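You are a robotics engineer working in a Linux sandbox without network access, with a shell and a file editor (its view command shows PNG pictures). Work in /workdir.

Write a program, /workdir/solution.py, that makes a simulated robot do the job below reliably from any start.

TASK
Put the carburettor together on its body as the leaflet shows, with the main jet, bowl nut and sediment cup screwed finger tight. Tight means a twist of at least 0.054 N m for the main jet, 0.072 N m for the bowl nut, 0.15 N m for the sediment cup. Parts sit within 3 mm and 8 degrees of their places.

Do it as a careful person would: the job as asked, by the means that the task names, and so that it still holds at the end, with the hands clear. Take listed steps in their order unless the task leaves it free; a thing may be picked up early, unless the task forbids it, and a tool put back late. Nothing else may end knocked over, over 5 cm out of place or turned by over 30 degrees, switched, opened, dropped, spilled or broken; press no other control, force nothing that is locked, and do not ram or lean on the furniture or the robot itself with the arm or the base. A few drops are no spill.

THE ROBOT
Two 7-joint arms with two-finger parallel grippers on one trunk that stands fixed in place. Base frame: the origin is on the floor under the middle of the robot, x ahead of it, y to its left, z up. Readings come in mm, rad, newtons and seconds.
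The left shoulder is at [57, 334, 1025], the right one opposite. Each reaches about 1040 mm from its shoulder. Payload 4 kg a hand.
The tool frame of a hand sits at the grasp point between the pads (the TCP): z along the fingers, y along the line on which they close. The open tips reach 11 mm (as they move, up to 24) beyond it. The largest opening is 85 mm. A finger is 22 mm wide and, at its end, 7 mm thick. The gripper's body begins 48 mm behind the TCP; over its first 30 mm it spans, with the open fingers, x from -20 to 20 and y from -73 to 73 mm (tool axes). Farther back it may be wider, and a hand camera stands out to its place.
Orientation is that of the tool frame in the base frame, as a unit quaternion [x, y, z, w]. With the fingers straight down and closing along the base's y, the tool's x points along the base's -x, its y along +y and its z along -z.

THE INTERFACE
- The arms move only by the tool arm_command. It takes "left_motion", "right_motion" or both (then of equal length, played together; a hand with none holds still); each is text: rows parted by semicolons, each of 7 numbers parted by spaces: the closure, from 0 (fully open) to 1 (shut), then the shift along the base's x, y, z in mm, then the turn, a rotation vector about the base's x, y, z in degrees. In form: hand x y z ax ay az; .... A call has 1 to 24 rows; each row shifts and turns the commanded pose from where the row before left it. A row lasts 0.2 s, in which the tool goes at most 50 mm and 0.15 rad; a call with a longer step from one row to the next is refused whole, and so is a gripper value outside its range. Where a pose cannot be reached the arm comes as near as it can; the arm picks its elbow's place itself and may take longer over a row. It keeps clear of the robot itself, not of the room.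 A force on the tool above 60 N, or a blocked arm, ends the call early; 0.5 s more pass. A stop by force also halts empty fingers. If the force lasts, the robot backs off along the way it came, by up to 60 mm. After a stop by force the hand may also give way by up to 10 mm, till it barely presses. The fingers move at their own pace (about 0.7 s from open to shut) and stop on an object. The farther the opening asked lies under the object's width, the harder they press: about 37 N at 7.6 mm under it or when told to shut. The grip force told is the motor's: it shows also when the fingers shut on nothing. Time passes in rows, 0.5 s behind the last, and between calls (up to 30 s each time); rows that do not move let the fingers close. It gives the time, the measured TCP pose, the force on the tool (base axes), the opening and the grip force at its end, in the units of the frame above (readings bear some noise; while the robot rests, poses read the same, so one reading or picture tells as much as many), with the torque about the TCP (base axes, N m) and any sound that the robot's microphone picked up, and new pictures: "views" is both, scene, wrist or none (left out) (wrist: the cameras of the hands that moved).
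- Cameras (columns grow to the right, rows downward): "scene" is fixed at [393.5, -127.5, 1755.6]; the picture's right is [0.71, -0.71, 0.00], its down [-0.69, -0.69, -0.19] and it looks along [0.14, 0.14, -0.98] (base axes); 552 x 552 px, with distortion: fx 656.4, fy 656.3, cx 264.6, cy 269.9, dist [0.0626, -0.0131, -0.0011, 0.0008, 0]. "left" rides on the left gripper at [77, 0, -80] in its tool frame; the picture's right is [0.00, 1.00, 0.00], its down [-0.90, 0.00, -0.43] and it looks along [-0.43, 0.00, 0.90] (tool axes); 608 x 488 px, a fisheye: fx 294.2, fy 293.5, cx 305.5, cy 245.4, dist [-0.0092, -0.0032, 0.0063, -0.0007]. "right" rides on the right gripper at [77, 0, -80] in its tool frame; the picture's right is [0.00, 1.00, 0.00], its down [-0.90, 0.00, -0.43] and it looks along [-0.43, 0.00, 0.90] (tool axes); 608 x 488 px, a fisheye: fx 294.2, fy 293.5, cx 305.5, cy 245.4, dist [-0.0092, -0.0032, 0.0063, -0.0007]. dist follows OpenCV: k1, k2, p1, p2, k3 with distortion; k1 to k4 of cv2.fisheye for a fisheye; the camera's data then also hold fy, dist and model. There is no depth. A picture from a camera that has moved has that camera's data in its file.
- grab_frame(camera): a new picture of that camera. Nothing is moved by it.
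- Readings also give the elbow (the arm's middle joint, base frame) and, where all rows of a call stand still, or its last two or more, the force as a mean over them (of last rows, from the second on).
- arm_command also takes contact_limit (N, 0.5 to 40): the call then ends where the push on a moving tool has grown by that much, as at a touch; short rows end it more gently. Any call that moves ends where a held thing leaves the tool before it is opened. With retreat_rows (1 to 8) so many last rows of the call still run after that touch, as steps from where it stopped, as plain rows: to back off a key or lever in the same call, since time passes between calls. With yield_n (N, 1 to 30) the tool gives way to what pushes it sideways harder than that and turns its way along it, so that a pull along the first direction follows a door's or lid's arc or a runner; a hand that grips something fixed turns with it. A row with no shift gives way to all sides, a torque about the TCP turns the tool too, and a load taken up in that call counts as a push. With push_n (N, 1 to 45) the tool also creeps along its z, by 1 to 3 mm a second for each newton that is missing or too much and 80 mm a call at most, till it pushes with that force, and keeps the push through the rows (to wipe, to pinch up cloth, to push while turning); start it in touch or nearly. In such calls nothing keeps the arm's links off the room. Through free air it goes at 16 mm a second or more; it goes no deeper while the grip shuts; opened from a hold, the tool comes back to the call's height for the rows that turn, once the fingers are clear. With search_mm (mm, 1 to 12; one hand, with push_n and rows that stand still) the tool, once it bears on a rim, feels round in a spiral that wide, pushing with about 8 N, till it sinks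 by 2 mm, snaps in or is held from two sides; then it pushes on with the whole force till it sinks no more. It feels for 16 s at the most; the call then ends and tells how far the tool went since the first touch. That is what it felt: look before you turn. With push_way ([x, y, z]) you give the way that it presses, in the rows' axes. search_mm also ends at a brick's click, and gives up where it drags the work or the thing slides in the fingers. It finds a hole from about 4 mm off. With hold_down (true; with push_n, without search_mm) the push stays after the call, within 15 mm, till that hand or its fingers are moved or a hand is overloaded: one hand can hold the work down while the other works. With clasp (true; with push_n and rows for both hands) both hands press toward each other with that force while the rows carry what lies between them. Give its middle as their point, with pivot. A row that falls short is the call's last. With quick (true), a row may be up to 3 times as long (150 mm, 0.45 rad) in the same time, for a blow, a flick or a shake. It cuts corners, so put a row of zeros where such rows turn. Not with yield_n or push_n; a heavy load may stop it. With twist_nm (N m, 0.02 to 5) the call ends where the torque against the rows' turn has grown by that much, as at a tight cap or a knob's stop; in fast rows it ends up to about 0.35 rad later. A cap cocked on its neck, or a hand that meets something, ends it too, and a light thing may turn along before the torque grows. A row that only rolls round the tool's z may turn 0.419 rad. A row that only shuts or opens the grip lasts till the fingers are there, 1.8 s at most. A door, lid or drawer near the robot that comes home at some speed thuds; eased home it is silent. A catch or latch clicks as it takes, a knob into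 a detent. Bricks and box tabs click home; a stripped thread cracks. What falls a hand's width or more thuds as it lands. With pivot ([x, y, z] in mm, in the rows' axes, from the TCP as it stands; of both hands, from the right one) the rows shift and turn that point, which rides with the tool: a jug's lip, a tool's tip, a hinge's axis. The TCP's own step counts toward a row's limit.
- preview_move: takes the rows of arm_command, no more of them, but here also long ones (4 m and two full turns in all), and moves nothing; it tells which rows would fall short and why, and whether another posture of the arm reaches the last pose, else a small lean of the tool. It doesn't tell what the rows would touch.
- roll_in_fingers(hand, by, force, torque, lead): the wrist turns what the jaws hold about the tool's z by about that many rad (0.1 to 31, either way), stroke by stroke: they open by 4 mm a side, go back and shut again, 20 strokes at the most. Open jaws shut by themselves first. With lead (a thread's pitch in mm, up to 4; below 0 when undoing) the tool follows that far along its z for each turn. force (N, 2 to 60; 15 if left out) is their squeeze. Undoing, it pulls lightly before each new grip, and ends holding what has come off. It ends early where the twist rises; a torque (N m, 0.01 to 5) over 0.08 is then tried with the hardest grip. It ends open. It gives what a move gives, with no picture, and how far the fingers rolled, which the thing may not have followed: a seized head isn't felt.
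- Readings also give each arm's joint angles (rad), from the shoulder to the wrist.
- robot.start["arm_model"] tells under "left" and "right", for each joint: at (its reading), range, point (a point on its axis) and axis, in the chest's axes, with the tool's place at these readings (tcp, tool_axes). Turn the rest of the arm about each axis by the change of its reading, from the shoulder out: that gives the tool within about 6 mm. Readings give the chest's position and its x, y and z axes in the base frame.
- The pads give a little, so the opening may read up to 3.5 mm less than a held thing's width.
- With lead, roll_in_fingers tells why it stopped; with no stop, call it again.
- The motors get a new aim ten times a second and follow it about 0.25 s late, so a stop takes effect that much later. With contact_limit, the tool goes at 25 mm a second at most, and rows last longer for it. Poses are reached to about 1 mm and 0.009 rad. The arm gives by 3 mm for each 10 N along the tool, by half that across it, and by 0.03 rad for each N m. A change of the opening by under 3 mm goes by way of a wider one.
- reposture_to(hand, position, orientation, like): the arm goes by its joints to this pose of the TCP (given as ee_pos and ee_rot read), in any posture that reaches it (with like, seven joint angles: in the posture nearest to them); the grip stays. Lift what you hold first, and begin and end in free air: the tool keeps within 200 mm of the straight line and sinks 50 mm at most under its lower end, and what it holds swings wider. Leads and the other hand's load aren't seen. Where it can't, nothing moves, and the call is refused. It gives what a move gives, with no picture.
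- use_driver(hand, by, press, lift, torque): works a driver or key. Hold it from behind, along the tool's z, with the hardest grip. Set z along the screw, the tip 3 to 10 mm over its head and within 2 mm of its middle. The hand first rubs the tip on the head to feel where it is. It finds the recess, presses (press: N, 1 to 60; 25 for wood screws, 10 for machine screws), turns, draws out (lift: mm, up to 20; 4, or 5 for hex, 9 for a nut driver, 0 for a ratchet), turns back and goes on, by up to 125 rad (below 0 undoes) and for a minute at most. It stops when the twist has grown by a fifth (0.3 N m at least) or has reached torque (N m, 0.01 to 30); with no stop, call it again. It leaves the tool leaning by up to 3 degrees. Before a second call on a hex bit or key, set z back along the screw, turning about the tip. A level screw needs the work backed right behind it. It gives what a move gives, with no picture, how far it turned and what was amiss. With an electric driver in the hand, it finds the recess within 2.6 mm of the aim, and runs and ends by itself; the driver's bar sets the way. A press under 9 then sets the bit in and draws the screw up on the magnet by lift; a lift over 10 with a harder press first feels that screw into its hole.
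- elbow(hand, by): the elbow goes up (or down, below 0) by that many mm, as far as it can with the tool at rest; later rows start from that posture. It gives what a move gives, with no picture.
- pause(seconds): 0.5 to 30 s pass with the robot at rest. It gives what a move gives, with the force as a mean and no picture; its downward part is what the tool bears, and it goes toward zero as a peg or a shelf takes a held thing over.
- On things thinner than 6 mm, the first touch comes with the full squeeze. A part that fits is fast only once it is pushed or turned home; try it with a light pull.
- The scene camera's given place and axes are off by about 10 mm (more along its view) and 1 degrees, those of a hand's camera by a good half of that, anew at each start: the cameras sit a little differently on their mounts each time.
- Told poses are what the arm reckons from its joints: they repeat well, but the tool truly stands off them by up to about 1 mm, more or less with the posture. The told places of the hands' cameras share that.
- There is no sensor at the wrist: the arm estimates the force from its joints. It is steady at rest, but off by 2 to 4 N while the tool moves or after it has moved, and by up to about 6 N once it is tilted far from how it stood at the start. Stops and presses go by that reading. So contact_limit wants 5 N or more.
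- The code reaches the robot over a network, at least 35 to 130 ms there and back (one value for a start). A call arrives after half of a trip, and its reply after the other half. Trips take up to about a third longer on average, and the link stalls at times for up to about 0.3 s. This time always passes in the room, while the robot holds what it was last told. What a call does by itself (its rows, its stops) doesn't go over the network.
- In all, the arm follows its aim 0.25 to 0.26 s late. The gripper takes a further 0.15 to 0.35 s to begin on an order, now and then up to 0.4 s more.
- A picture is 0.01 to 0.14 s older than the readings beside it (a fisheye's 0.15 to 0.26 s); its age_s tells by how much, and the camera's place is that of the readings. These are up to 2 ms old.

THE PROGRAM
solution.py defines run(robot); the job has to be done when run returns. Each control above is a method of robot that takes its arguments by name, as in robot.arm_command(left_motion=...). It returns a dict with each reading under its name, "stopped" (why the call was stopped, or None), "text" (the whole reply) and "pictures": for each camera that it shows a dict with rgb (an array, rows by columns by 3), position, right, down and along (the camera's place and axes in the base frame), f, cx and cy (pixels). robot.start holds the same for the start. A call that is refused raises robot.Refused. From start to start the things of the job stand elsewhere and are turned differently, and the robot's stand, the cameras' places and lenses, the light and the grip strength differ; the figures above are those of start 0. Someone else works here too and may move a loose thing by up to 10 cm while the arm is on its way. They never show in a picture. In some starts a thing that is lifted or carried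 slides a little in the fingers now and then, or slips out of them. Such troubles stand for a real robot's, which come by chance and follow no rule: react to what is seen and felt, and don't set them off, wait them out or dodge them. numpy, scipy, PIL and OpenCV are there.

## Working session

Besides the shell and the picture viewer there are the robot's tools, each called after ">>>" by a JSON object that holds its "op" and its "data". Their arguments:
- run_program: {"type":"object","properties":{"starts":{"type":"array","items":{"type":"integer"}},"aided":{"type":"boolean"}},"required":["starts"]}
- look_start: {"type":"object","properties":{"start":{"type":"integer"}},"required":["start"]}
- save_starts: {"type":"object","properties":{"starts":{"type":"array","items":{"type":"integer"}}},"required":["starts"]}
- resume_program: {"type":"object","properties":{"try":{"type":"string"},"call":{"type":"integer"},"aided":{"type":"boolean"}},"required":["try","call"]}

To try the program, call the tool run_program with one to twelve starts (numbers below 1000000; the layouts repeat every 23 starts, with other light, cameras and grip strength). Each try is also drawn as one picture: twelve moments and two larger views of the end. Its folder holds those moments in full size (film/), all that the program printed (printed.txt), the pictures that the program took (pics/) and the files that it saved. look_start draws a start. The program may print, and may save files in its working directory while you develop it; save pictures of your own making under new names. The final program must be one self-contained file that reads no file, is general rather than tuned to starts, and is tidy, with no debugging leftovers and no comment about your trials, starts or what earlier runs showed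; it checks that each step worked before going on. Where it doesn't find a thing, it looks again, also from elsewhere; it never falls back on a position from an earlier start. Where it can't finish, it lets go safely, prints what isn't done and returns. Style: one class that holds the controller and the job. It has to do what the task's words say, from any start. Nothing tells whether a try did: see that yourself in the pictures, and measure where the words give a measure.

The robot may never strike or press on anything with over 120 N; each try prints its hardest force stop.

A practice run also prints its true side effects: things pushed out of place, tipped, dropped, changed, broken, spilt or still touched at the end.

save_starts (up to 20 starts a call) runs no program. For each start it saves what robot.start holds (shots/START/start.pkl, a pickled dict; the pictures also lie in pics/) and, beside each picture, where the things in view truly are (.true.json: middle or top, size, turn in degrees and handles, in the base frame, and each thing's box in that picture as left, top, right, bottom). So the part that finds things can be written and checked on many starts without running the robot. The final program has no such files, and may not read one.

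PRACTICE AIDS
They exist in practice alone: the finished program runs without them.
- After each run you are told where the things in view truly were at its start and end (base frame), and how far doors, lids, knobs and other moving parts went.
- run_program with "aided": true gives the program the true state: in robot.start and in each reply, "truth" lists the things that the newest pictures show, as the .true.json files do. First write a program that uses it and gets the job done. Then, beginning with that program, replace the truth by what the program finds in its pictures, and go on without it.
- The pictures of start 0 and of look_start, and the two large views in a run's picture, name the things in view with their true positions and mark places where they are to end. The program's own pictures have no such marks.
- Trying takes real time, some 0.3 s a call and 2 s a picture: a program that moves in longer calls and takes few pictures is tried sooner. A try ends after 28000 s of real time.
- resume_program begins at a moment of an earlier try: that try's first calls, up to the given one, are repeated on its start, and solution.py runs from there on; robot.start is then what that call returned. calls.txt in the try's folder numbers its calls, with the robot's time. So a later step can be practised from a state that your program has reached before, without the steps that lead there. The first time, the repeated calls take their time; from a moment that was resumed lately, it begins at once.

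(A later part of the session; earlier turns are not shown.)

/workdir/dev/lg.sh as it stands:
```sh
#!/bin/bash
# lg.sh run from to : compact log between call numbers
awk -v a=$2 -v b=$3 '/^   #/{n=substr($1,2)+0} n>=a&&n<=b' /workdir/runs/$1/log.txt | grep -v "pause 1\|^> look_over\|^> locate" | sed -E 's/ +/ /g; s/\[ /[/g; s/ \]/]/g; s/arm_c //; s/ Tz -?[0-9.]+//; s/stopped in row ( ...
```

```bash
cd /workdir && wc -l src/* && cat src/g_job.py
```

```text
  212 src/a_geometry.py
  143 src/b_models.py
  285 src/c_vision.py
   50 src/d_head.py
  201 src/e_motion.py
  222 src/f_finding.py
  465 src/g_job.py
 1578 total

    # ---- taking and carrying parts ----

    def seat_pose(self, name, grip, height, body=None):
        """The pose of the hand that holds a part upright over its seat, with its middle at this height."""
        body, spec = body or self.things['body'], PARTS[name]
        heading, lean = heading_and_lean(grip.axes.T)
        axes = turn((bearing(body.axes[:, 1]) - (180 if spec.keyed else heading)) * Z)
        if name in HOLDERS:
            # A thin part may tilt a little if the arm needs that to reach.
            axes = turn(np.clip(self.seat_lean(name) - lean, 0, 6) * body.axes[:, 0]) @ axes
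        ways = [way for way in spec.turns if all(
            self.reachable(*holding(grip, in_world(body, [*spec.seat[:2], level]), turn(way * Z) @ axes))
            for level in (spec.seat[2], spec.entry + HOVER))] if lean > 30 else []
        return holding(grip, in_world(body, [*spec.seat[:2], height]), turn([*ways, 0][0] * Z) @ axes)

    def seat_lean(self, name):
        spec = PARTS[name]
        return self.least_lean([spec.seat[0], spec.seat[1] - spec.ahead, spec.entry + spec.tips + 12])

    def fits_seat(self, name, grip, most_lean):
        """Whether a part in this grip can go straight to its seat."""
        heading, lean = heading_and_lean(grip.axes.T)
        return (abs(lean) < most_lean + .5 and (not PARTS[name].keyed or abs(wrap(heading - 180)) < 25)
                and self.reachable(*self.seat_pose(name, grip, PARTS[name].entry + 10)))

    def landing(self, grip, width):
        """The fewest quarter turns off upright in which a gripped part can be set down, and the hand's axes for it."""
        for quarters in 0, 1, -1, 2:
            axes = turn(90 * quarters * grip.axes[1]) @ grip.axes.T
            foot = resting(grip.shape, np.zeros(2), self.table, axes @ grip.axes)
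            if self.over_table(*holding(grip, foot.origin, foot.axes), width) > -.5 - .08 * width:
                return abs(quarters), axes
        return 3, self.axes

    def grasps(self, name, thing):
        """Ways to take a part, the handiest first: a cost, the hand's heading, lean and side, and the hold."""
        spec, heights = PARTS[name], thing.shape.points[:, 2]
        level = not 15 < tilt(thing) < 165
        guide = self.things.get(HOLDERS[name][0], thing) if name in RINGS else thing
        along = bearing(guide.axes[:, 0] if level else thing.axes[:, 2])

        def hold(cost, tips, ahead=spec.ahead, deeper=0, usual=False, leans=LEANS,
                 ways=spec.ways if level else (0, 180), width=spec.width):
            return Record(**locals())

        shallow = max(spec.tips, min(0, heights.min() + .8))
        holds = [hold(0, spec.tips, usual=True)]
        if name == 'fibre washer':
            # From a flat surface only the corners of leaning fingers can take it.
            holds.append(hold(20, 0, -10.8, usual=True, leans=range(45, 61, 5)))
        else:
            holds.append(hold(20 if name in HOLDERS else 3, shallow, usual=True))
        if name not in HOLDERS:
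            holds += [hold(8 + abs(ahead) + abs(raised), spec.tips + raised, ahead, deeper)
                      for raised in (-6, -3, 0, 3, 6) for ahead in (0, -4, 4, -8, 8)
                      for deeper in ((0,) if level else (0, 2, 4, 6))]
        # What lies close alongside something else can only be taken by its ends.
        for ahead in 0, -5, 5, -8, 8, -10.5, 10.5:
            if name == 'hinge pin':
                holds.append(hold(30 + abs(ahead), shallow, ahead))
            elif not level and np.ptp(heights) > spec.width:
                holds += [hold(30 + abs(ahead) - deeper, 0, ahead, deeper, ways=(90, 270), width=np.ptp(heights),
                               leans=range(-15, 31, 5)) for deeper in (0, 2, 4, 6)]
        options = []
        for each in holds:
            for way, skew in product(each.ways, (0,) if level and name != 'hinge pin' else (0, -10, 10)):
                roll = abs(wrap(along + way + skew - bearing(thing.origin - self.shoulder)))
                cost = each.cost + 2 * abs(skew) + roll / 40 + max(0, roll - 150) / 2 + spec.keyed * abs(wrap(2 * way)) / 10
                options += [(cost + (tilt(thing) < 15) * abs(lean), along + way + skew, lean, side, each)
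                            for lean in each.leans for side in {spec.aside, -spec.aside}]
        return sorted(options, key=lambda option: option[0])

    def choose_grasp(self, name, thing):
        """The cost of the best grip to take a part in, that grip, and whether it suits the seat."""
        spec = PARTS[name]
        most_lean = self.seat_lean(name) + spec.leeway
        waist = thing.shape.points[np.linalg.norm(thing.shape.points[:, :2], axis=1) > spec.width / 2 - 1.2, 2]
        waist = np.arange(waist.min(), waist.max(), .25)[:, None] * Z
        points = self.obstacles(name)
        distances = np.linalg.norm(points - thing.origin, axis=1)
        near = np.vstack([points[distances < 45], np.zeros(3)])
        points = np.vstack([points[distances < 350][::5], near])
        best = np.inf, None, None
        for cost, heading, lean, side, hold in self.grasps(name, thing):
            if cost >= best[0]:
                break
            axes, width = hand_axes(heading, lean), hold.width
            tcp = in_world(thing, hold.tips * Z) - axes @ [hold.ahead, side, fingertip(width) - hold.deeper]
            lacking = .7 - self.over_table(tcp, axes, width)
            if abs(lean) > 15 and lacking > .35:
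                tcp += lacking / axes[2, 0] * axes[:, 0]
                cost += 100 * (name in HOLDERS)
            grip = changed(grip_on(thing, tcp, axes), width=width)
            spine = in_world(grip, waist)
            within_pads = np.minimum(11 - abs(spine[:, 0]), fingertip(width) - spine[:, 2])
            overlap = (within_pads > 0).sum() / 4
            if (self.over_table(tcp, axes, width) < .35 or overlap < min(3.5, len(waist) / 12)
                    or self.room(tcp, axes, width + PLAY, near) < .4):
                continue
            cost += 15 * sum(np.linalg.norm(turn_between(axes, failed)) < 8 for _, failed in self.failures)
            direct = hold.usual and (name == 'hinge pin' or self.fits_seat(name, grip, most_lean))
            if not direct:
                quarters = self.landing(grip, width)[0]
                cost += 40 + 2 * max(0, 6 - overlap) + 12 * max(0, 3 - within_pads.max())
                cost += 70 * quarters + abs(lean) * (quarters >= round(tilt(thing) / 90) > 0)
            poses = [(tcp - back * axes[:, 2], axes) for back in (0, 12, 25)] + [(tcp + 25 * Z, axes)]
            if cost < best[0] and all(self.reachable(*pose, MOST_ROLL) for pose in poses):
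                room = min([self.room(*pose, width, points) for pose in poses[::3]]
                           + [self.room(*pose, width + PLAY, points) for pose in poses[:3]])
                cost += 5 * max(0, 4 - room)
                if room > .4 and cost < best[0]:
                    best = cost, grip, direct
        return best

    def pick(self, name, grip):
        """Takes a part in this grip and lifts it."""
        thing, spec, others = self.things[name], PARTS[name], self.others(name)
        tcp, axes = holding(grip, thing.origin, thing.axes)
        back = 8 + fingertip(grip.width) - in_world(grip, grip.shape.points)[:, 2].min()
        self.reach(tcp - (back + 12) * axes[:, 2], axes)
        self.open_to(grip.width + PLAY)
        self.move(tcp - back * axes[:, 2], axes)
        views = [self.picture()]
        thing = refine(thing, views, others, [1, 1, 0, 0, 0, 2])
        if merit(thing, views, others)[0] < .6 * spec.sign:
            raise Mishap('it has been moved')
        tcp, axes = holding(grip, thing.origin, thing.axes)
        if self.feel_to(tcp, axes) > 2.5:
            raise Mishap('the fingers met something')
        if np.linalg.norm((tcp - self.tcp)[:2]) > .5:
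            self.move(np.r_[tcp[:2], self.tcp[2]])
        press = 0
        if thing.origin[2] < self.table + 4 or name in HOLDERS and grip.origin[2] > fingertip(grip.width) - 1:
            # A thin part is only caught by fingertips that stand on what it lies on.
            self.feel_to(self.tcp - 5 * Z)
            thing.origin[2] += np.clip(self.tcp[2] - tcp[2] + .7, -1, 1)
            if name in RINGS:
                press = 3
                self.move(self.tcp - press * Z, pace=2)
        self.open_to(grip.width - 4 if endwise(grip) else spec.squeeze)
        self.note(self.robot.pause(seconds=.5))
        if not spec.slipped < self.gap < grip.width + 3:
            raise Mishap('the fingers missed it')
        del self.things[name]
        self.held, self.grip, self.glimpses = name, grip_on(thing, self.tcp, self.axes), []
        self.grip.origin[1] = grip.origin[1]
        if name == 'hinge pin':
            self.grip.axes = hand_axes(180, self.seat_lean(name)).T
        elif not endwise(grip):
            spine = self.grip.axes[:, 2]
            self.grip.axes = turn(np.degrees(np.cross(spine, unit(spine * [1, 0, 1])))) @ self.grip.axes
        self.first_grip = self.grip
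        self.move(self.tcp + (6 + press) * Z, pace=2)
        self.move(self.tcp + 19 * Z, pace=7)

    def slid_grip(self, views, slack):
        """The grip that the views show, if the part has slid in the fingers."""
        spec, grip = PARTS[self.held], self.grip
        same = refine(grip, views, [], slack + [1, 0, 0, 0, 0, 0])
        edges, colours = scores(same, views, count=200)[:, 0]
        if self.glimpses and edges + colours > spec.sign and abs(same.origin - grip.origin)[0] > 1.3:
            return same
        slides = [(along, pitch, 0) for along in range(-9, 13, 3) for pitch in (-15, 0, 15)]
        slides += [(0, 0, way) for way in (-24, -12, 12, 24) if self.held == 'float']
        options = [(max(.8 * spec.sign, edges + colours + .07), None)]
        for along, pitch, way in slides if self.held != 'hinge pin' else ():
            fit = refine(shifted(grip, np.r_[0, 0, along, 0, pitch, way]), views, [],
                         slack + [1, 0, 2, 0, 5, 5 * bool(way)], count=120)
            score = scores(fit, views, count=200)[:, 0]
            turned = np.linalg.norm(turn_between(grip.axes, fit.axes)) > 6
            if score[1] > colours - .01 and (turned or np.linalg.norm(fit.origin - grip.origin) > 1.5):
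                options.append((score.sum() - .05 * turned, fit))
        return best_of(options)[1]

    def see_grip(self):
        """Learns from one more picture how the part sits in the fingers; returns that picture."""
        spec, view = PARTS[self.held], self.picture()
        latest = [from_hand(view, self.others())]
        sag = spec.sag
        slack = np.array([.3, .1, 2, sag, sag, 1] if spec.aside else [.4 * sag, .1, .05, .1, sag, 3 * sag])
        slid = self.slid_grip(latest, slack)
        if slid:
            self.grip = self.first_grip = slid
            if self.glimpses and self.held not in RINGS:
                raise Mishap('it has slid in the fingers')
            self.glimpses = []
        self.glimpses += latest
        self.grip = refine(self.first_grip, self.glimpses, [], slack)
        return view

    def set_down(self):
        """Puts the held part on a free place in easy reach, as near to upright as the grip allows."""
        grip, attitude = self.grip, self.landing(self.grip, self.gap)[1]
        heading = heading_and_lean(attitude)[0]
        points, body = self.obstacles()[::5], self.things['body']
        options = []
        for point in in_world(body, grid(340, 100, 0, step=20.) + [17, -50, 0]):
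            space = np.linalg.norm((points - point)[:, :2], axis=1).min() - grip.shape.radius
            cost = (max(0, 40 - space) * 3 + np.linalg.norm((point - self.tcp)[:2]) / 6
                    + 50 * sum(np.linalg.norm(point - place) < 30 for place, _ in self.failures)
                    + max(0, -90 - in_thing(body, point)[1]) / 3
                    + max(0, abs(np.linalg.norm((point - self.shoulder)[:2]) - 490) - 130))
            options += [(cost + abs(abs(roll) - 90) / 3, point, roll) for roll in range(-150, 151, 30) if space > 15]
        for _, point, roll in sorted(options, key=lambda option: option[0]):
            axes = turn((bearing(point - self.shoulder) + roll - heading) * Z) @ attitude
            thing = resting(grip.shape, point, self.table, axes @ grip.axes)
            tcp = holding(grip, thing.origin, thing.axes)[0]
            tcp[2] -= min(0, self.over_table(tcp, axes, self.gap))
            if all(self.reachable(place, axes) and self.room(place, axes, self.gap + PLAY, points) > 10
                   for place in (tcp, tcp + 25 * Z, tcp - 30 * axes[:, 2])):
                break
        else:
            raise Mishap('there is no place to put it down')
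        self.failures.append((point, axes))
        self.reach(tcp + 25 * Z, axes)
        if self.feel_to(tcp - 8 * Z, axes) > 16:
            raise Mishap('it met something over the table')
        self.failures.pop()
        self.release(PLAY)
        self.move(self.tcp - 30 * axes[:, 2], pace=6)

    def release(self, play):
        self.let_go()
        self.open_to(self.gap + play)

    def fetch(self, name):
        """Gets a part into a grip that suits its seat, putting it down in between if need be."""
        for _ in range(TRIES):
            self.locate(name)
            ends = [self.things[name]]
            if PARTS[name].reversible and tilt(ends[0]) > 15:
                ends.append(shifted(ends[0], np.r_[0, 0, 0, 180 * X], ends[0].axes))
            (_, grip, direct), self.things[name] = min(((self.choose_grasp(name, end), end) for end in ends),
                                                       key=lambda option: option[0][0])
            self.failures.append((ends[0].origin, self.things[name].axes @ grip.axes.T if grip else np.eye(3)))
            if grip is None:
                raise Mishap('the hand cannot get at it')
            self.handled.add(name)
            self.pick(name, grip)
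            self.failures.pop()
            if not endwise(grip):
                self.see_grip()
            if direct:
                return
            self.set_down()
        raise Mishap('it will not stand')

    # ---- putting parts in ----

    def sway_down(self):
        """Works a lightly held ring over its boss, so that an edge that hangs on the top comes free."""
        start, forward = self.tcp, self.things['body'].axes[:, 1]
        for along, down in (0, 2.5), (-1.5, 2.5), (-1.5, 3.5), (1.5, 3.5), (1.5, 5), (0, 5):
            self.move(start + along * forward - down * Z)

    def bed_down(self):
        """Centres the bowl seal between the fingers and presses it onto the flange, from two sides."""
        body = self.things['body']

        def at(height, gap):
            return in_world(body, (height + fingertip(gap)) * Z)

        for way in 0, 90:
            axes = hand_axes(bearing(body.axes[:, 1]) + way, 0)
            self.open_to(74)
            self.reach(at(110, 74), axes)
            self.move(at(72, 74), axes, pace=10)
            self.feel_to(at(60.7, 60), axes)
            self.open_to(59.5)
            self.open_to(64)
            self.move(at(72, 64), axes, pace=6)
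            self.open_to(55.5)
            self.steer(at(69, 55.5), axes, fingertip(55.5) * Z, .4)
            self.feel_to(at(59, 55.5), axes)
            self.move(at(110, 55.5), axes, pace=10)

    def insert(self, name):
        """Lowers the held part into its seat as far as the fingers can take it."""
        spec, body = PARTS[name], self.things['body']
        self.reach(*self.seat_pose(name, self.grip, spec.entry + HOVER))
        for attempt, offset in enumerate(FEELS @ body.axes.T):
            for height in (8, 1.2) if attempt == 0 else (1.2,):
                view = self.see_grip()
                covers = self.others('body') + [carried(self.grip, self.tcp, self.axes)]
                body = refine(body, [view], covers, [1, 1, 0, 0, 0, 0], count=900)
                tcp, axes = self.seat_pose(name, self.grip, spec.entry + height, body)
                tcp[2] += max(0, spec.floor - 1 - self.over_table(tcp, axes, self.gap))
                if self.feel_to(tcp + offset, axes) > 2.5:
                    raise Mishap('it met something over its seat')
            if self.state['stopped']:
                tcp[2] = self.tcp[2] + 1
            foot = in_world(self.grip, self.grip.shape.points[:, 2].min() * Z)
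            self.steer(tcp + offset, axes, foot * [not spec.aside, not spec.aside, 1], spec.within)
            if name == 'cup seal':
                self.sway_down()
            if spec.floor:
                depth = self.over_table(self.tcp, self.axes, self.gap) - spec.floor
                short = self.feel_to(self.tcp - depth * Z) if depth > .7 else 0
            else:
                self.feel_to(self.tcp - (spec.entry + 3.2 - spec.rest) * Z)
                short = carried(self.grip, self.tcp, self.axes).origin[2] - self.table - spec.rest
            if short < spec.give:
                return
            self.move(np.r_[self.tcp[:2], tcp[2] + 1], pace=4)
        raise Mishap('it does not go in')

    def roll(self, name, depth):
        """Rolls a part so far down its thread, keeping the fingers on it; returns whether the twist stopped that."""
        spec = PARTS[name]
        tips = self.tcp + fingertip(spec.width) * self.axes[:, 2]
        for turns in np.arange(2, 1.2 * depth / spec.pitch + 3, 2):
            self.note(self.robot.roll_in_fingers(hand='right', by=4 * np.pi, force=15, torque=1.7 * spec.twist,
                                                 lead=spec.pitch))
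            self.closure = float(np.clip(1 - self.gap / 85, 0, 1))
            reason = self.state['text'].split('fingers rolled')[-1].partition('stopped:')[2]
            stood = 'twist' in reason or 'too hard' in reason
            down = depth if stood else min(depth, turns * spec.pitch)
            self.move(tips - down * Z - fingertip(spec.width) * self.axes[:, 2])
            if stood:
                return True
        return False

    def tighten(self, name):
        """Turns a part on with the hardest grip until the fingers slip; returns whether it stood against them."""
        spec = PARTS[name]
        for stroke in range(TRIES):
            self.spin(np.degrees(self.state['right_joint angles'][6]) - 40, pace=20)
            self.open_to(0)
            self.note(self.robot.pause(seconds=.5))
            gaps = [self.gap]
            if self.gap < spec.slipped:
                self.open_to(spec.width + PLAY)
                break
            stood = self.spin(23, twist_nm=spec.twist + .03)
            # The corners of a hexagon that stays put force the fingers apart.
            while len(gaps) < 5 and self.gap < min(gaps) + .7:
                gaps.append(self.gap)
                self.spin(14)
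            slipped = self.gap >= min(gaps) + .7
            self.open_to(spec.width + PLAY)
            if slipped or stood and stroke:
                return True
        return False

    def screw(self, name):
        """Screws the held part down until it is tight, and feels whether it is all the way down."""
        spec = PARTS[name]
        self.let_go()
        tcp, axes = self.tcp, self.axes
        depth = proud = spec.rest - spec.seat[2]
        for _ in range(TRIES):
            stood = self.roll(name, max(proud, 0))
            tight = self.tighten(name) or stood
            self.move(self.tcp + 25 * Z, pace=7)
            proud = self.touch(np.add(spec.seat, [3, -2, SHAPES[name].points[:, 2].max()]))
            self.things[name].origin[2] = self.table + spec.seat[2] + proud
            if not -2 < proud < depth - 1:
                raise Mishap('its thread did not catch')
            if tight and proud < 1.5:
                return
            self.open_to(spec.width + PLAY)
            self.reach(tcp + 25 * Z, axes)
            self.feel_to(tcp - (depth - proud) * Z, axes)
        raise Mishap('it does not get tight')

    def tube_shows(self):
        """Whether the tube's brass end shows at the bottom of the post's bore."""
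        body = self.things['body']
        for roll in 0, 140, 70:
            view = self.look(in_world(body, 80 * Z), roll, 30, 70)
            pixels = project(view, in_world(body, grid(1, 1, 0, step=.5) + 74 * Z))
            red, blue, green = np.exp(sample(view.colours, pixels[None])[0].T)
            if (green * ((red + 1) / 2 - blue)).mean() > PARTS['emulsion tube'].proof:
                return True
        return False

    def shows(self, name, seat):
        """Whether pictures show a part in its seat; if it is stuck above that, it is noted so."""
        others, views = self.others(name), [self.look(seat.origin, -70, 10, 70, name=name)]
        for roll in 70, 0:
            views.append(self.look(seat.origin, roll, 10, 70, name=name))
            fits = [refine(shifted(seat, np.r_[rise * Z, 0, 0, 0]), views, others, slack) for rise, slack in (
                (0, [.5, .5, .3, 1, 1, 2]), (5, [1, 1, 2, 5, 5, 5]), (10, [1, 1, 2, 5, 5, 5]))]
            worth = merit(fits[0], views, others)[0]
            stuck = best_of([(merit(fit, views, others)[0], fit) for fit in fits[1:]])
            self.report(name, worth, stuck, seat, views)
            if worth > max(PARTS[name].proof, stuck[0] - .15):
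                return True
        if stuck[0] > max(LIKELY, worth):
            self.things[name] = stuck[1]
        return False

    def seated(self, name):
        """Looks whether a part is in its seat, and notes it there if so."""
        body = self.things['body']
        seat = placed(SHAPES[name], in_world(body, PARTS[name].seat), body.axes @ turn(-90 * Z))
        there = self.tube_shows() if name == 'emulsion tube' else self.shows(name, seat)
        if there:
            self.things[name] = seat
        return there

    def assemble(self, name):
        """Puts one part in and makes sure of it."""
        spec, last = PARTS[name], self.things.get(name)
        if last and not spec.pitch and np.linalg.norm((in_thing(self.things['body'], last.origin) - spec.seat)[:2]) < 15:
            if self.seated(name):
                return
        self.fetch(name)
        self.insert(name)
        if spec.pitch:
            self.screw(name)
            self.things[name] = placed(SHAPES[name], in_world(self.things['body'], spec.seat))
            return
        self.release(spec.play)
        self.move(self.tcp + 35 * Z, pace=7)
        if name == 'bowl seal':
            self.bed_down()
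        if not self.seated(name):
            raise Mishap('it is not in its seat')

    def recover(self):
        """After a mishap: puts down what the hand holds, and gets it clear."""
        for _ in range(TRIES):
            try:
                if self.held is None:
                    self.open_to(self.gap + 4)
                    self.move(self.tcp - 30 * self.axes[:, 2], pace=7)
                else:
                    self.move(self.tcp + 25 * Z * (self.tcp[2] < self.table + 150), pace=7)
                    self.set_down()
                return
            except (Mishap, self.robot.Refused) as mishap:
                print(f'While making room: {mishap}')
        if self.held:
            self.move(np.r_[self.tcp[:2], self.table], pace=2, contact_limit=6)
            self.release(PLAY)

    def persist(self, what, deed, *arguments):
        """Whether a deed succeeds within a few tries."""
        self.failures = []
        for _ in range(2 * TRIES):
            try:
                deed(*arguments)
                return True
            except (Mishap, self.robot.Refused) as mishap:
                print(f'{what}: {mishap}')
                self.recover()
            except Lost as loss:
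                print(f'{what}: {loss}')
                break
        return False

    def run(self):
        self.park_left_hand()
        left = list(PARTS)
        if self.persist('survey', self.survey):
            while left and self.persist(left[0], self.assemble, left[0]):
                left.pop(0)
        self.move(self.tcp + 80 * Z)
        print('Not put in: ' + ', '.join(left) if left else 'The carburettor is together.')


def run(robot):
    Assembly(robot).run()
```

```bash
cd /workdir && dev/lg.sh runs/039_start40 277 345 | cut -c1-220; ls runs/039_start40 runs/039_start40/pics | head -150; sort -k2 -n /tmp/mem.txt | tail -3
```

```text
runs/039_start40:
calls.txt
ck_bowl_seal.pkl
ck_emulsion_tube.pkl
ck_float.pkl
ck_float_needle.pkl
ck_hinge_pin.pkl
ck_main_jet.pkl
ck_survey.pkl
film
film.png
log.txt
meta.pkl
pics
printed.txt
solution.py

runs/039_start40/pics:
000_left.json
000_left.png
000_right.json
000_right.png
000_scene.json
000_scene.png
008_right.json
008_right.png
012_right.json
012_right.png
016_right.json
016_right.png
020_right.json
020_right.png
023_right.json
023_right.png
027_right.json
027_right.png
031_right.json
031_right.png
034_right.json
034_right.png
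047_right.json
047_right.png
051_right.json
051_right.png
054_right.json
054_right.png
058_right.json
058_right.png
061_right.json
061_right.png
065_right.json
065_right.png
068_right.json
068_right.png
073_right.json
073_right.png
077_right.json
077_right.png
083_right.json
083_right.png
092_right.json
092_right.png
096_right.json
096_right.png
099_right.json
099_right.png
111_right.json
111_right.png
115_right.json
115_right.png
119_right.json
119_right.png
124_right.json
124_right.png
132_right.json
132_right.png
136_right.json
136_right.png
139_right.json
139_right.png
172_right.json
172_right.png
175_right.json
175_right.png
181_right.json
181_right.png
189_right.json
189_right.png
192_right.json
192_right.png
196_right.json
196_right.png
203_right.json
203_right.png
206_right.json
206_right.png
211_right.json
211_right.png
214_right.json
214_right.png
220_right.json
220_right.png
227_right.json
227_right.png
236_right.json
236_right.png
239_right.json
239_right.png
244_right.json
244_right.png
253_right.json
253_right.png
256_right.json
256_right.png
259_right.json
259_right.png
268_right.json
268_right.png
271_right.json
271_right.png
275_right.json
275_right.png
278_right.json
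278_right.png
283_right.json
283_right.png
291_right.json
291_right.png
294_right.json
294_right.png
297_right.json
297_right.png
310_right.json
310_right.png
313_right.json
313_right.png
317_right.json
317_right.png
320_right.json
320_right.png
325_right.json
325_right.png
333_right.json
333_right.png
336_right.json
336_right.png
339_right.json
339_right.png
383_right.json
383_right.png
06:20:54 2112 8.15
06:21:25 2114 8.14
06:21:55 2152 8.31awk: fatal: cannot open file `/workdir/runs/runs/039_start40/log.txt' for reading: No such file or directory
```

```bash
cd /workdir && cat src/b_models.py src/d_head.py
```

```text
SEAT, BOSS = (0, -15.5), (68, 0)
BODY = model(
    block(-59.3, 94.3, -44.3, 47.3, 0, 6, PAINT),
    *[disc(4.6, 6, 7, STEEL, (x, y)) for x in (-50, 85) for y in (-35, 38)],
    block(-35, 35, 33.4, 38.6, 6, 52.5, PAINT),
    block(-29, 29, -33, 33, 12, 47, ANY),
    block(30, 55, -7, 7, 41, 54, ANY),
    disc(32, 54.3, 60, CAST),
    disc(26.4, 60, 66, CAST, bore=24),
    disc(6.9, 60, 79, CAST),
    disc(6.9, 79, 80, CAST, bore=3.25, top_radius=6),
    disc(5.2, 60, 65, BRASS, SEAT, bore=3),
    block(-8.8, -5.5, -23.1, -16, 60, 83, CAST),
    block(5.5, 8.8, -23.1, -16, 60, 83, CAST),
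    disc(14.9, 41, 60, CAST, BOSS),
    disc(9, 60, 68, CAST, BOSS, bore=6.35),
    block(65, 71, -35, -15, 45, 51, ANY),
    step=1.5)
PLATE = model(block(-59.3, 94.3, -44.3, 47.3, 0, 6, PAINT), step=4)
LEAFLET = model(solid(oblong(-210, 210, 0, 193), oblong(-210, 210, 134, 136), 0, 265, PAPER, middle=(0, 135)), step=5)
FLOAT_OUTLINE = np.array([turn(angle * Z)[:2, 0] * 22.8 for angle in np.linspace(61, 299, 25)])
# The loose things, the most telling first.
SHAPES = {
    'jet board': model(block(-85, 85, -55, 55, 0, 12, WOOD), block(-24, -16, 14, 38, 12, 20, WOOD),
                       block(56, 64, 8.5, 43.5, 12, 20, WOOD), disc(2, 12, 20, WOOD, (20, 26)),
                       *[disc(radius, 11.9, 12.1, BLACK, (x, -28))
                         for x, radius in ((-60, 3.5), (-20, 3.3), (20, 3), (60, 6.2))], step=1.5),
    'float bowl': model(disc(29.2, -14.9, 13.3, BRASS), disc(29.2, 13.3, 14.6, BRASS, top_radius=28),
                        disc(27, -15, -14.9, BRASS), telling(disc(2.8, 14.6, 14.7, BRASS), 9), step=1),
    'seal board': model(block(-42, 42, -42, 42, 0, 10, WOOD), block(-20, -12, -34, 34, 10, 18, WOOD),
                        block(12, 20, -34, 34, 10, 18, WOOD), step=1.5),
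    'notched rest': model(block(-16, 16, -16, 16, 0, 4.6, WOOD), block(-6, 6, -6, 6, 4.6, 13.8, WOOD)),
    'float': model(solid(FLOAT_OUTLINE, FLOAT_OUTLINE, -7.8, 7.8, CREAM, bore=7.7),
                   telling(block(11, 23.2, -4.8, 4.8, 1.3, 2.2, STEEL), 5), step=1),
    'bowl seal': model(disc(29.6, -.4, .4, BLACK, bore=26.7), disc(29, -1, 1, ANY, bore=27), step=1),
    'cup seal': model(disc(13.5, -.8, 1, GREEN, bore=9.9)),
    'fibre washer': model(disc(7.8, -.6, 1, RED, bore=3.1)),
    'hinge pin': model(disc(1.4, -12.9, 12.9, STEEL), *[telling(disc(1.4, z, z + .1, STEEL), 3) for z in (-13, 12.9)],
                       axes=turn(90 * X)),
    'sediment cup': model(disc(12.9, -16.5, 7, CAST), disc(12.9, 7, 9, CAST, top_radius=11.8),
                          hexagon(15.4, 9, 16.5, CAST)),
    'main jet': model(disc(2.6, -14, -9, BRASS), hexagon(11.7, -9, 1, BRASS), disc(2.3, 1, 13.8, BRASS)),
    'fuel strainer': model(disc(5.9, -11, -9, BLUE), disc(5.9, -9, -1, MESH), disc(5.9, -1, 1, BLUE),
                           disc(5.9, 1, 9, MESH), disc(5.9, 9, 11, BLUE)),
    'bowl nut': model(hexagon(14, -5.5, 5.5, STEEL, bore=2.7)),
    'emulsion tube': model(disc(2.4, -10, -9.4, BRASS, top_radius=2.9), disc(2.9, -9.4, 9.4, BRASS),
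                           disc(2.9, 9.4, 10, BRASS, top_radius=2.4)),
    'float needle': model(disc(1.1, -10, -8, RED, top_radius=2.7), disc(2.7, -8, 9.7, STEEL))}
# The turn about z after which a thing that is not round looks the same again.
PERIODS = {'jet board': 360, 'seal board': 180, 'notched rest': 90, 'float': 360, 'hinge pin': 180,
           'sediment cup': 60, 'main jet': 60, 'bowl nut': 60}
# By how much the parts may have fallen over; by less than 60 they lean on something.
FALLS = {'float bowl': (180, 90, 20), 'float': (180, -90, 20), 'bowl seal': (12, 35, 58), 'sediment cup': (180, 90, 45),
         'main jet': (107, 90, 45), 'fuel strainer': (90, 45), 'bowl nut': (90, 45), 'emulsion tube': (90, 40),
         'float needle': (90, 40), 'fibre washer': (90, 20), 'cup seal': (90, 15)}
# The thin parts are laid out on holders, where they are looked for first.
HOLDERS = {'bowl seal': ('seal board', (0, 0, 19)), 'cup seal': ('jet board', (60, 26, 21)),
           'fibre washer': ('jet board', (-20, 26, 21)), 'hinge pin': ('notched rest', (0, 0, 15))}


def part(seat, sign, proof, width, tips, entry, rest=0, floor=0, give=2.5, squeeze=0, play=8, ahead=0, aside=0,
         ways=range(0, 360, 10), leeway=3, turns=(0,), within=.4, sag=.3, reversible=False, keyed=False, pitch=0, twist=0):
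    """How a part is held and put in. Heights are those of its middle, in the body's axes.

    seat: where it ends. sign, proof: the merits from which pictures show it loose, and in its seat.
    width, squeeze: its width in the grip and the opening asked. play: the opening more to let it go.
    ways: headings to take it from.
    tips: the fingertips' height on it. ahead, aside: its place between the pads.
    entry: just clear of what it goes into. rest: where it comes to bear.
    floor: for a part that is let fall, the lowest that the fingertips may go instead.
    give: how far short of that it may stop. within: how exactly it is brought over its seat.
    sag: how far it may tilt as it is gripped.
    leeway: how much more than it must the hand may lean as it puts the part in. turns: its headings then.
    reversible: it is the same from both ends. keyed: its x axis must end toward the body's front.
    pitch, twist: of its thread, and when it is tight.
    """
    slipped = max(width - 3.5, squeeze + .7)
    return Record(**locals())


FLATS = range(30, 360, 60)
RINGS = 'bowl seal', 'fibre washer', 'cup seal'
# The parts in the leaflet's order.
PARTS = {
    'emulsion tube': part((0, 0, 64), .2, .11, 5.9, tips=2, entry=90, floor=82, play=4, within=.25, reversible=True),
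    'main jet': part((0, 0, 89), .19, None, 12, tips=-4.5, entry=94, rest=92, give=1.3, ways=FLATS, pitch=.8, twist=.054),
    'float needle': part((*SEAT, 64), .16, .16, 5.5, tips=4.5, entry=78.2, floor=83.7, give=1.3, play=4, ahead=4, within=.2),
    'float': part((0, 0, 74), .26, .38, 46, tips=-4, entry=98, rest=74, squeeze=38, leeway=10, keyed=True,
                  ways=[way + off for way in (0, 180) for off in range(-44, 45, 11)]),
    'hinge pin': part((0, -19.7, 79), .15, .15, 26, tips=-4, entry=84.5, rest=79, give=3.6, ahead=5, ways=(0, 180),
                      sag=1.5, keyed=True),
    'bowl seal': part((0, 0, 61), .33, .44, 4.5, tips=-3.2, entry=86, floor=83, squeeze=3, play=10, aside=26.95, leeway=20, sag=3),
    'float bowl': part((0, 0, 77), .24, .32, 58.5, tips=-5, entry=98, rest=77, squeeze=50, leeway=10),
    'fibre washer': part((0, 0, 93), .3, .38, 16, tips=-2.5, entry=104, rest=95.5, give=5.5, squeeze=10, leeway=60, sag=1.5,
                         turns=(0, 45, -45, 90, -90), reversible=True),
    'bowl nut': part((0, 0, 100), .23, None, 14, tips=-3, entry=108.5, rest=104.5, give=2, ways=FLATS, reversible=True,
                     pitch=.8, twist=.072),
    'fuel strainer': part((*BOSS, 71), .22, .26, 12, tips=2, entry=79, rest=71, leeway=8, reversible=True),
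    'cup seal': part((*BOSS, 61), .35, .35, 27, tips=-3, entry=69, floor=60.7, squeeze=23, play=4, leeway=20, sag=1.5,
                     reversible=True),
    'sediment cup': part((*BOSS, 78.8), .2, None, 25.8, tips=-6.5, entry=98.5, rest=82.5, give=1.3, pitch=1.25, twist=.15)}


def fingertip(gap):
    """How far the fingertips reach beyond the TCP at this opening."""
    return np.sqrt(57.15 ** 2 - (gap / 2 - 5.4) ** 2) - 32.95


def hand_boxes(gap):
    """The low and high corners of boxes that enclose the +y half of the hand, in tool axes."""
    inner, tip = gap / 2, fingertip(gap)
    boxes = np.array([[-11, inner, tip - 38, 11, inner + 7.5, tip],
                      [-9, inner, tip - 45, 9, inner + 14, tip - 9],
                      [-15, inner, -60, 15, inner + 33, tip - 41],
                      [-20, 0, -80, 20, 73, -42],
                      [-42, 0, -140, 42, 50, -78],
                      [0, 0, -125, 105, 30, -65],
                      [-50, 0, -360, 50, 50, -140]])
    return boxes[:, :3], boxes[:, 3:]


# How much more room each of these boxes is given than the fingers' ends.
MARGINS = np.array([0, 0, 2, 4, 4, 4, 4])


# For each material: log(red / green), log(blue / green) and log(green), then the spread of each.
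COLOURS = np.array([[.15, -.55, -.2, .09, .2, .6],
                    [.02, -.03, -.1, .06, .08, .8],
                    [.01, -.03, -.1, .03, .04, .6],
                    [.02, -.12, .5, .04, .06, .35],
                    [.0, -.03, -1.1, .13, .18, .4],
                    [.62, -.2, -.35, .2, .13, .4],
                    [-.35, -.38, -.1, .18, .12, .4],
                    [-.27, .38, -.35, .15, .16, .65],
                    [-.1, .14, -.05, .13, .17, .55],
                    [-.21, .21, -.35, .07, .06, .45],
                    [.17, -.31, .25, .045, .07, .4],
                    [.01, -.03, .55, .05, .06, .25]], np.float32)
TABLE_COLOUR = np.array([0, 0, -.22, .04, .05, .17], np.float32)
FAINT, COLOUR_WEIGHT, DOUBT = .025, .2, .02
MIDDLE = np.array([304, 244])


LEAST_RADIUS, MOST_AZIMUTH, EASY_ROLL, MOST_ROLL = 262, 75, 160, 173
CAMERA = np.array([77, 0, -80])
PARKED = np.array([200, 70, 175])
# Ways from pose to pose: so far drawn in, so far raised, and whether the hand is set upright.
DETOURS = [(inward, upward, upright) for inward, upward in (
    (0, 0), (0, 40), (0, 80), (70, 40), (70, 100), (140, 100), (70, 200), (140, 300)) for upright in (0, 1)]
# Where a part may lie, on the body and on the table it is screwed to: the height, the sides in the
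# body's axes, and how many spots are tried there. Then places from which to look the table over.
TABLE = -471, 506, -199, 282
SEARCH_LEVELS = (95, (-35, 35, -35, 35), 1), (65, (-35, 85, -35, 35), 2), (10, np.add(TABLE, [-10, 10, -20, 0]), 8)
STATIONS = [(330, 110), (337, -60), (207, -60), (17, -100), (-173, -60), (-303, -60), (-300, 110)]
MORE_STATIONS = [(-420, 20), (450, 20), (-110, -150), (140, -150), (-200, 200), (230, 200)]
# Merits from which a fit is worth a closer look, is believed, and is beyond doubt.
POSSIBLE, LIKELY, SURE = .12, .2, .36
PLAY, HOVER, TRIES = 11, 22, 5
# Where, in the body's axes, a part is tried if it does not go in at once.
FEELS = np.array([[0, 0, 0], [0, -.6, 0], [0, .6, 0], [0, 0, 0], [.6, 0, 0], [-.6, 0, 0], [0, -1.2, 0], [0, 1.2, 0]])
LEANS = *range(-35, -10, 5), *range(-10, 11, 2), *range(15, 66, 5)


class Mishap(Exception):
    """Something went wrong that another try may mend."""


class Lost(Exception):
    """A part is nowhere to be seen."""


class Assembly:
    """The robot's controller and the job."""

    def __init__(self, robot):
        self.robot = robot
        self.state = {}
        self.note(robot.start)
        arm = robot.start['arm_model']['right']
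        joints = np.array(arm['point'])
        self.shoulder = np.r_[joints[0, :2], joints[1, 2]] + robot.start['chest position']
        self.links = np.linalg.norm(joints[[3, 5]] - joints[[1, 3]], axis=1)
        self.hand_length = np.linalg.norm(arm['tcp'] - joints[5])
        self.closure = 0.
        self.table = 740.
        self.mount = None
        self.things = {}
        self.failures = []
        self.handled = set()
        self.held = self.grip = self.first_grip = None
        self.glimpses = []
```

```bash
cd /workdir && cat dev/lg.sh; dev/lg.sh 039_start40 277 345 | cut -c1-200; sed -n 1,3p runs/039_start40/calls.txt
```

```text
#!/bin/bash
# lg.sh run from to : compact log between call numbers
awk -v a=$2 -v b=$3 '/^   #/{n=substr($1,2)+0} n>=a&&n<=b' /workdir/runs/$1/log.txt | grep -v "pause 1\|^> look_over\|^> locate" | sed -E 's/ +/ /g; s/\[ /[/g; s/ \]/]/g; s/arm_c //; s/ Tz -?[0-9.]+//; s/stopped in row ([0-9]+) \(right hand\): (.{0,28}).*/STOP\1 \2/; s/emulsion //g; s/float needle/needle/g' | { if [ -n "$4" ]; then grep -v "^ #[0-9]* [0-9]* [0-9]* \[.*[0-9] *$"; else cat; fi; } | cut -c1-150
 #278 566 1 [667.3 -62. 888.1] [99.9 9.8] F [-1. -0.6 1.] g 60.8 0.1 
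 #279 569 9 [685.8 -204. 827.8] [55.5 -10.1] F [-0.9 1.2 -0.2] g 60.8 0.0 
 #282 574 14 [688.9 -223. 827.5] [-34.9 -9.9] F [-1.6 -0.1 1.2] g 60.8 0.0 
= fit 0.64 bowl seal at [678.67 -214.66 759.36] tilt 0 | err [0.7 -0.7 0.4] true tilt 0
= choose_grasp bowl seal cost 17 direct True (array([-0. , -26.95, 20.91]), array([0., 0.]))
> pick bowl seal
 #285 578 7 [653.1 -223.4 804.2] [-70.3 -0.1] F [0.6 0.2 1.] g 60.8 0.0 
 #286 580 1 [653.4 -223.1 804.5] [-70.2 -0.1] F [0.6 0.5 1.7] g 15.1 0.1 
 #287 581 1 [653.5 -223.2 792.5] [-70.2 -0.1] F [-0.1 0.6 2.5] g 15.1 0.0 
 #290 584 7 cl [653.5 -223.7 780.9] [-70.6 0.2] F [-1.6 -0.8 2.5] g 15.1 0.1 
 #291 585 1 [653.4 -223.3 780.5] [-70.7 0.1] F [-1. -0.5 2.6] g 4.7 6.0 
 #293 588 4 [653.1 -223.4 786.7] [-70.7 0.1] F [-2.3 0.4 1.4] g 4.7 6.0 
 #294 589 3 [653.2 -223.7 805.4] [-70.7 0.1] F [-0.1 0.2 0.2] g 4.7 5.7 
= see_grip [0.25 -26.96 18.79] [-0.3 3.1] merit 0.59 bowl seal at [678.73 -214.91 786.86] tilt 3 | err [0.7 -0.9 0.9] true tilt 3
> insert bowl seal
 #297 595 18 [697.9 -54.2 868.2] [44.7 -0.2] F [-0.5 -0.5 1.8] g 4.7 5.3 
= see_grip [0.22 -26.94 18.79] [-0.2 3.] merit 0.54 bowl seal at [679.23 -35.02 849.96] tilt 3 | err [1.2 -0. 1.] true tilt 3
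 #300 599 8 cl [697.7 -53.9 854.4] [44.9 0.3] F [-1.7 -1. 2.5] g 4.7 5.6 
= see_grip [0.21 -26.94 18.78] [-0.3 2.9] merit 0.54 bowl seal at [679.5 -35.63 834.05] tilt 1 | err [0.5 -0.6 1.1] true tilt 1
 #303 603 4 cl [698.1 -54.1 847.8] [45. -0.3] F [-2. -0.1 2.3] g 4.7 5.3 
 #304 604 1 [697.7 -54.4 847.8] [45.2 -1.1] F [-1.5 1. 1.] g 4.7 5.5 
 #305 604 1 [698.1 -54.9 847.5] [45. -0.1] F [-1.7 0. 0.6] g 4.7 5.1 
 #306 605 1 [697.7 -53.7 848.3] [45. 0.2] F [-1.8 0.2 0.3] g 4.7 5.6 
 #307 606 1 [698.5 -54.5 848.] [45.1 -0.9] F [-0.9 -0.6 0.8] g 4.7 5.8 
 #308 607 1 [697.4 -54.1 848.] [45.2 -0.9] F [-0.4 -0.8 0.8] g 4.7 5.5 
 #309 608 1 [697.3 -54.2 847.7] [45.2 -1.] F [-0.1 -0.6 0.2] g 14.8 0.2 
 #310 610 6 [697.2 -54.2 883.2] [45.2 -0.9] F [0.6 -1.1 -0.1] g 14.8 0.0 
 #311 611 1 [697.1 -54.1 882.5] [45.1 -1.] F [0.4 -2.2 -0.1] g 74.1 0.0 
 #312 613 3 [679.5 -35.4 865.5] [45. -0.1] F [-0.5 0.7 1.3] g 74.1 0.0 
 #313 614 4 [680.6 -37.2 826.7] [44.5 0.2] F [-1.2 -0.9 1.8] g 74.1 0.0 
 #314 615 4 cl [678.3 -34.7 820.] [45. -0.2] F [-1.1 0.8 2.1] g 74.1 0.1 
 #315 617 1 [678.3 -34.7 819.9] [45. -0.2] F [-1.8 1. 2.2] g 59.5 0.1 
 #316 618 1 [678.3 -34.7 820.] [45. -0.2] F [-1.5 1. 2.4] g 63.7 0.1 
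 #317 619 2 [679.4 -35.7 829.4] [45.1 0.3] F [0. 1.4 0.2] g 63.7 0.1 
 #318 620 1 [679.6 -35.8 829.6] [45. 0.1] F [-0.3 1. 1.6] g 55.6 0.1 
 #319 622 6 cl [679.4 -35.6 820.2] [45.2 0.2] F [-1.3 0.3 2.4] g 55.9 0.2 
 #320 624 5 [679.3 -35.1 869.7] [44.7 -0.1] F [-0.5 -0.4 0.8] g 55.9 0.0 
 #321 625 1 [679.4 -35.4 869.5] [44.7 -0.1] F [-0.3 -0.5 1.2] g 74.9 0.0 
 #322 628 14 [679.3 -35.8 865.8] [135. 0.1] F [0.1 -0.9 0.1] g 74.9 0.0 
 #323 630 4 [680.1 -35.5 826.5] [134.9 0.] F [0.3 -2.1 1.] g 74.9 0.1 
 #324 631 4 cl [680.3 -36.1 819.7] [135. 0.2] F [0.4 -0.7 0.7] g 74.9 0.0 
 #325 632 1 [681.7 -34.9 821.8] [134.8 -0.4] F [4.5 1.6 0.9] g 60.8 2.6 
 #326 634 1 [681.6 -34.9 821.6] [134.8 -0.4] F [1.2 -0.1 0.2] g 64.0 0.1 
 #327 635 2 [678.6 -35.4 828.1] [134.8 0.3] F [2.1 1.4 0.3] g 64.7 1.6 
 #328 636 1 [679.9 -33.9 830.8] [134.7 0.4] F [6.2 5.5 0.2] g 57.7 4.3 
 #329 637 1 [679.9 -34.1 830.6] [134.8 0.3] F [5.8 6. 0.6] g 57.7 4.6 
 #330 638 1 [679.9 -34.6 830.1] [134.8 0.4] F [6.7 6.7 1.6] g 58.0 4.9 
 #331 638 1 [679.8 -34.9 829.9] [135. 0.4] F [7.4 7.2 2.] g 58.5 6.2 
 #332 639 1 [680. -35. 829.8] [135. 0.5] F [7.3 6.8 3.8] g 58.5 6.2 
 #333 641 1 [680. -35.1 829.7] [134.9 0.4] F [7.4 6.7 2.9] g 58.5 6.2 
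 #334 642 1 [679.9 -35.3 829.3] [135. 0.3] F [8.4 7.9 2.6] g 58.8 6.3 
 #335 642 1 [680.2 -35. 830.2] [135. 0.2] F [7.2 7. 4.8] g 59.3 7.1 
 #336 643 1 [680.1 -35.2 829.9] [135. -0.] F [8.4 7.6 5.1] g 59.3 8.3 
 #337 644 1 [680.1 -35.2 830.] [134.8 -0.] F [9.3 9.3 5.2] g 59.5 8.5 
 #338 645 1 [679.9 -35.4 829.7] [135. -0.1] F [10.4 9. 5.5] g 60.1 8.9 
 #339 646 6 cl [681.3 -34.2 830.] [134.9 -0.1] F [1.2 0.3 1.] g 56.4 2.4 STOP5 the force on the tool change
 #340 648 5 [678.6 -37.5 868.9] [135. -0.2] F [-0.5 -0.2 1.] g 55.6 0.0 
> seated bowl seal
 #341 654 24 [677.8 -21.6 895.8] [-41. 9.8] F [-1.2 0.5 0.7] g 55.6 0.0 
 #342 655 2 [672. -26.9 870.9] [-49.6 10.2] F [-0.4 -1.6 1.6] g 55.6 0.0 
 #345 662 22 [681.5 -47.6 870.4] [100.3 9.9] F [-1.8 -0.4 1.1] g 55.6 0.0 
1 4.6 s arm_command
2 5.4 s arm_command
3 10.8 s arm_command
```

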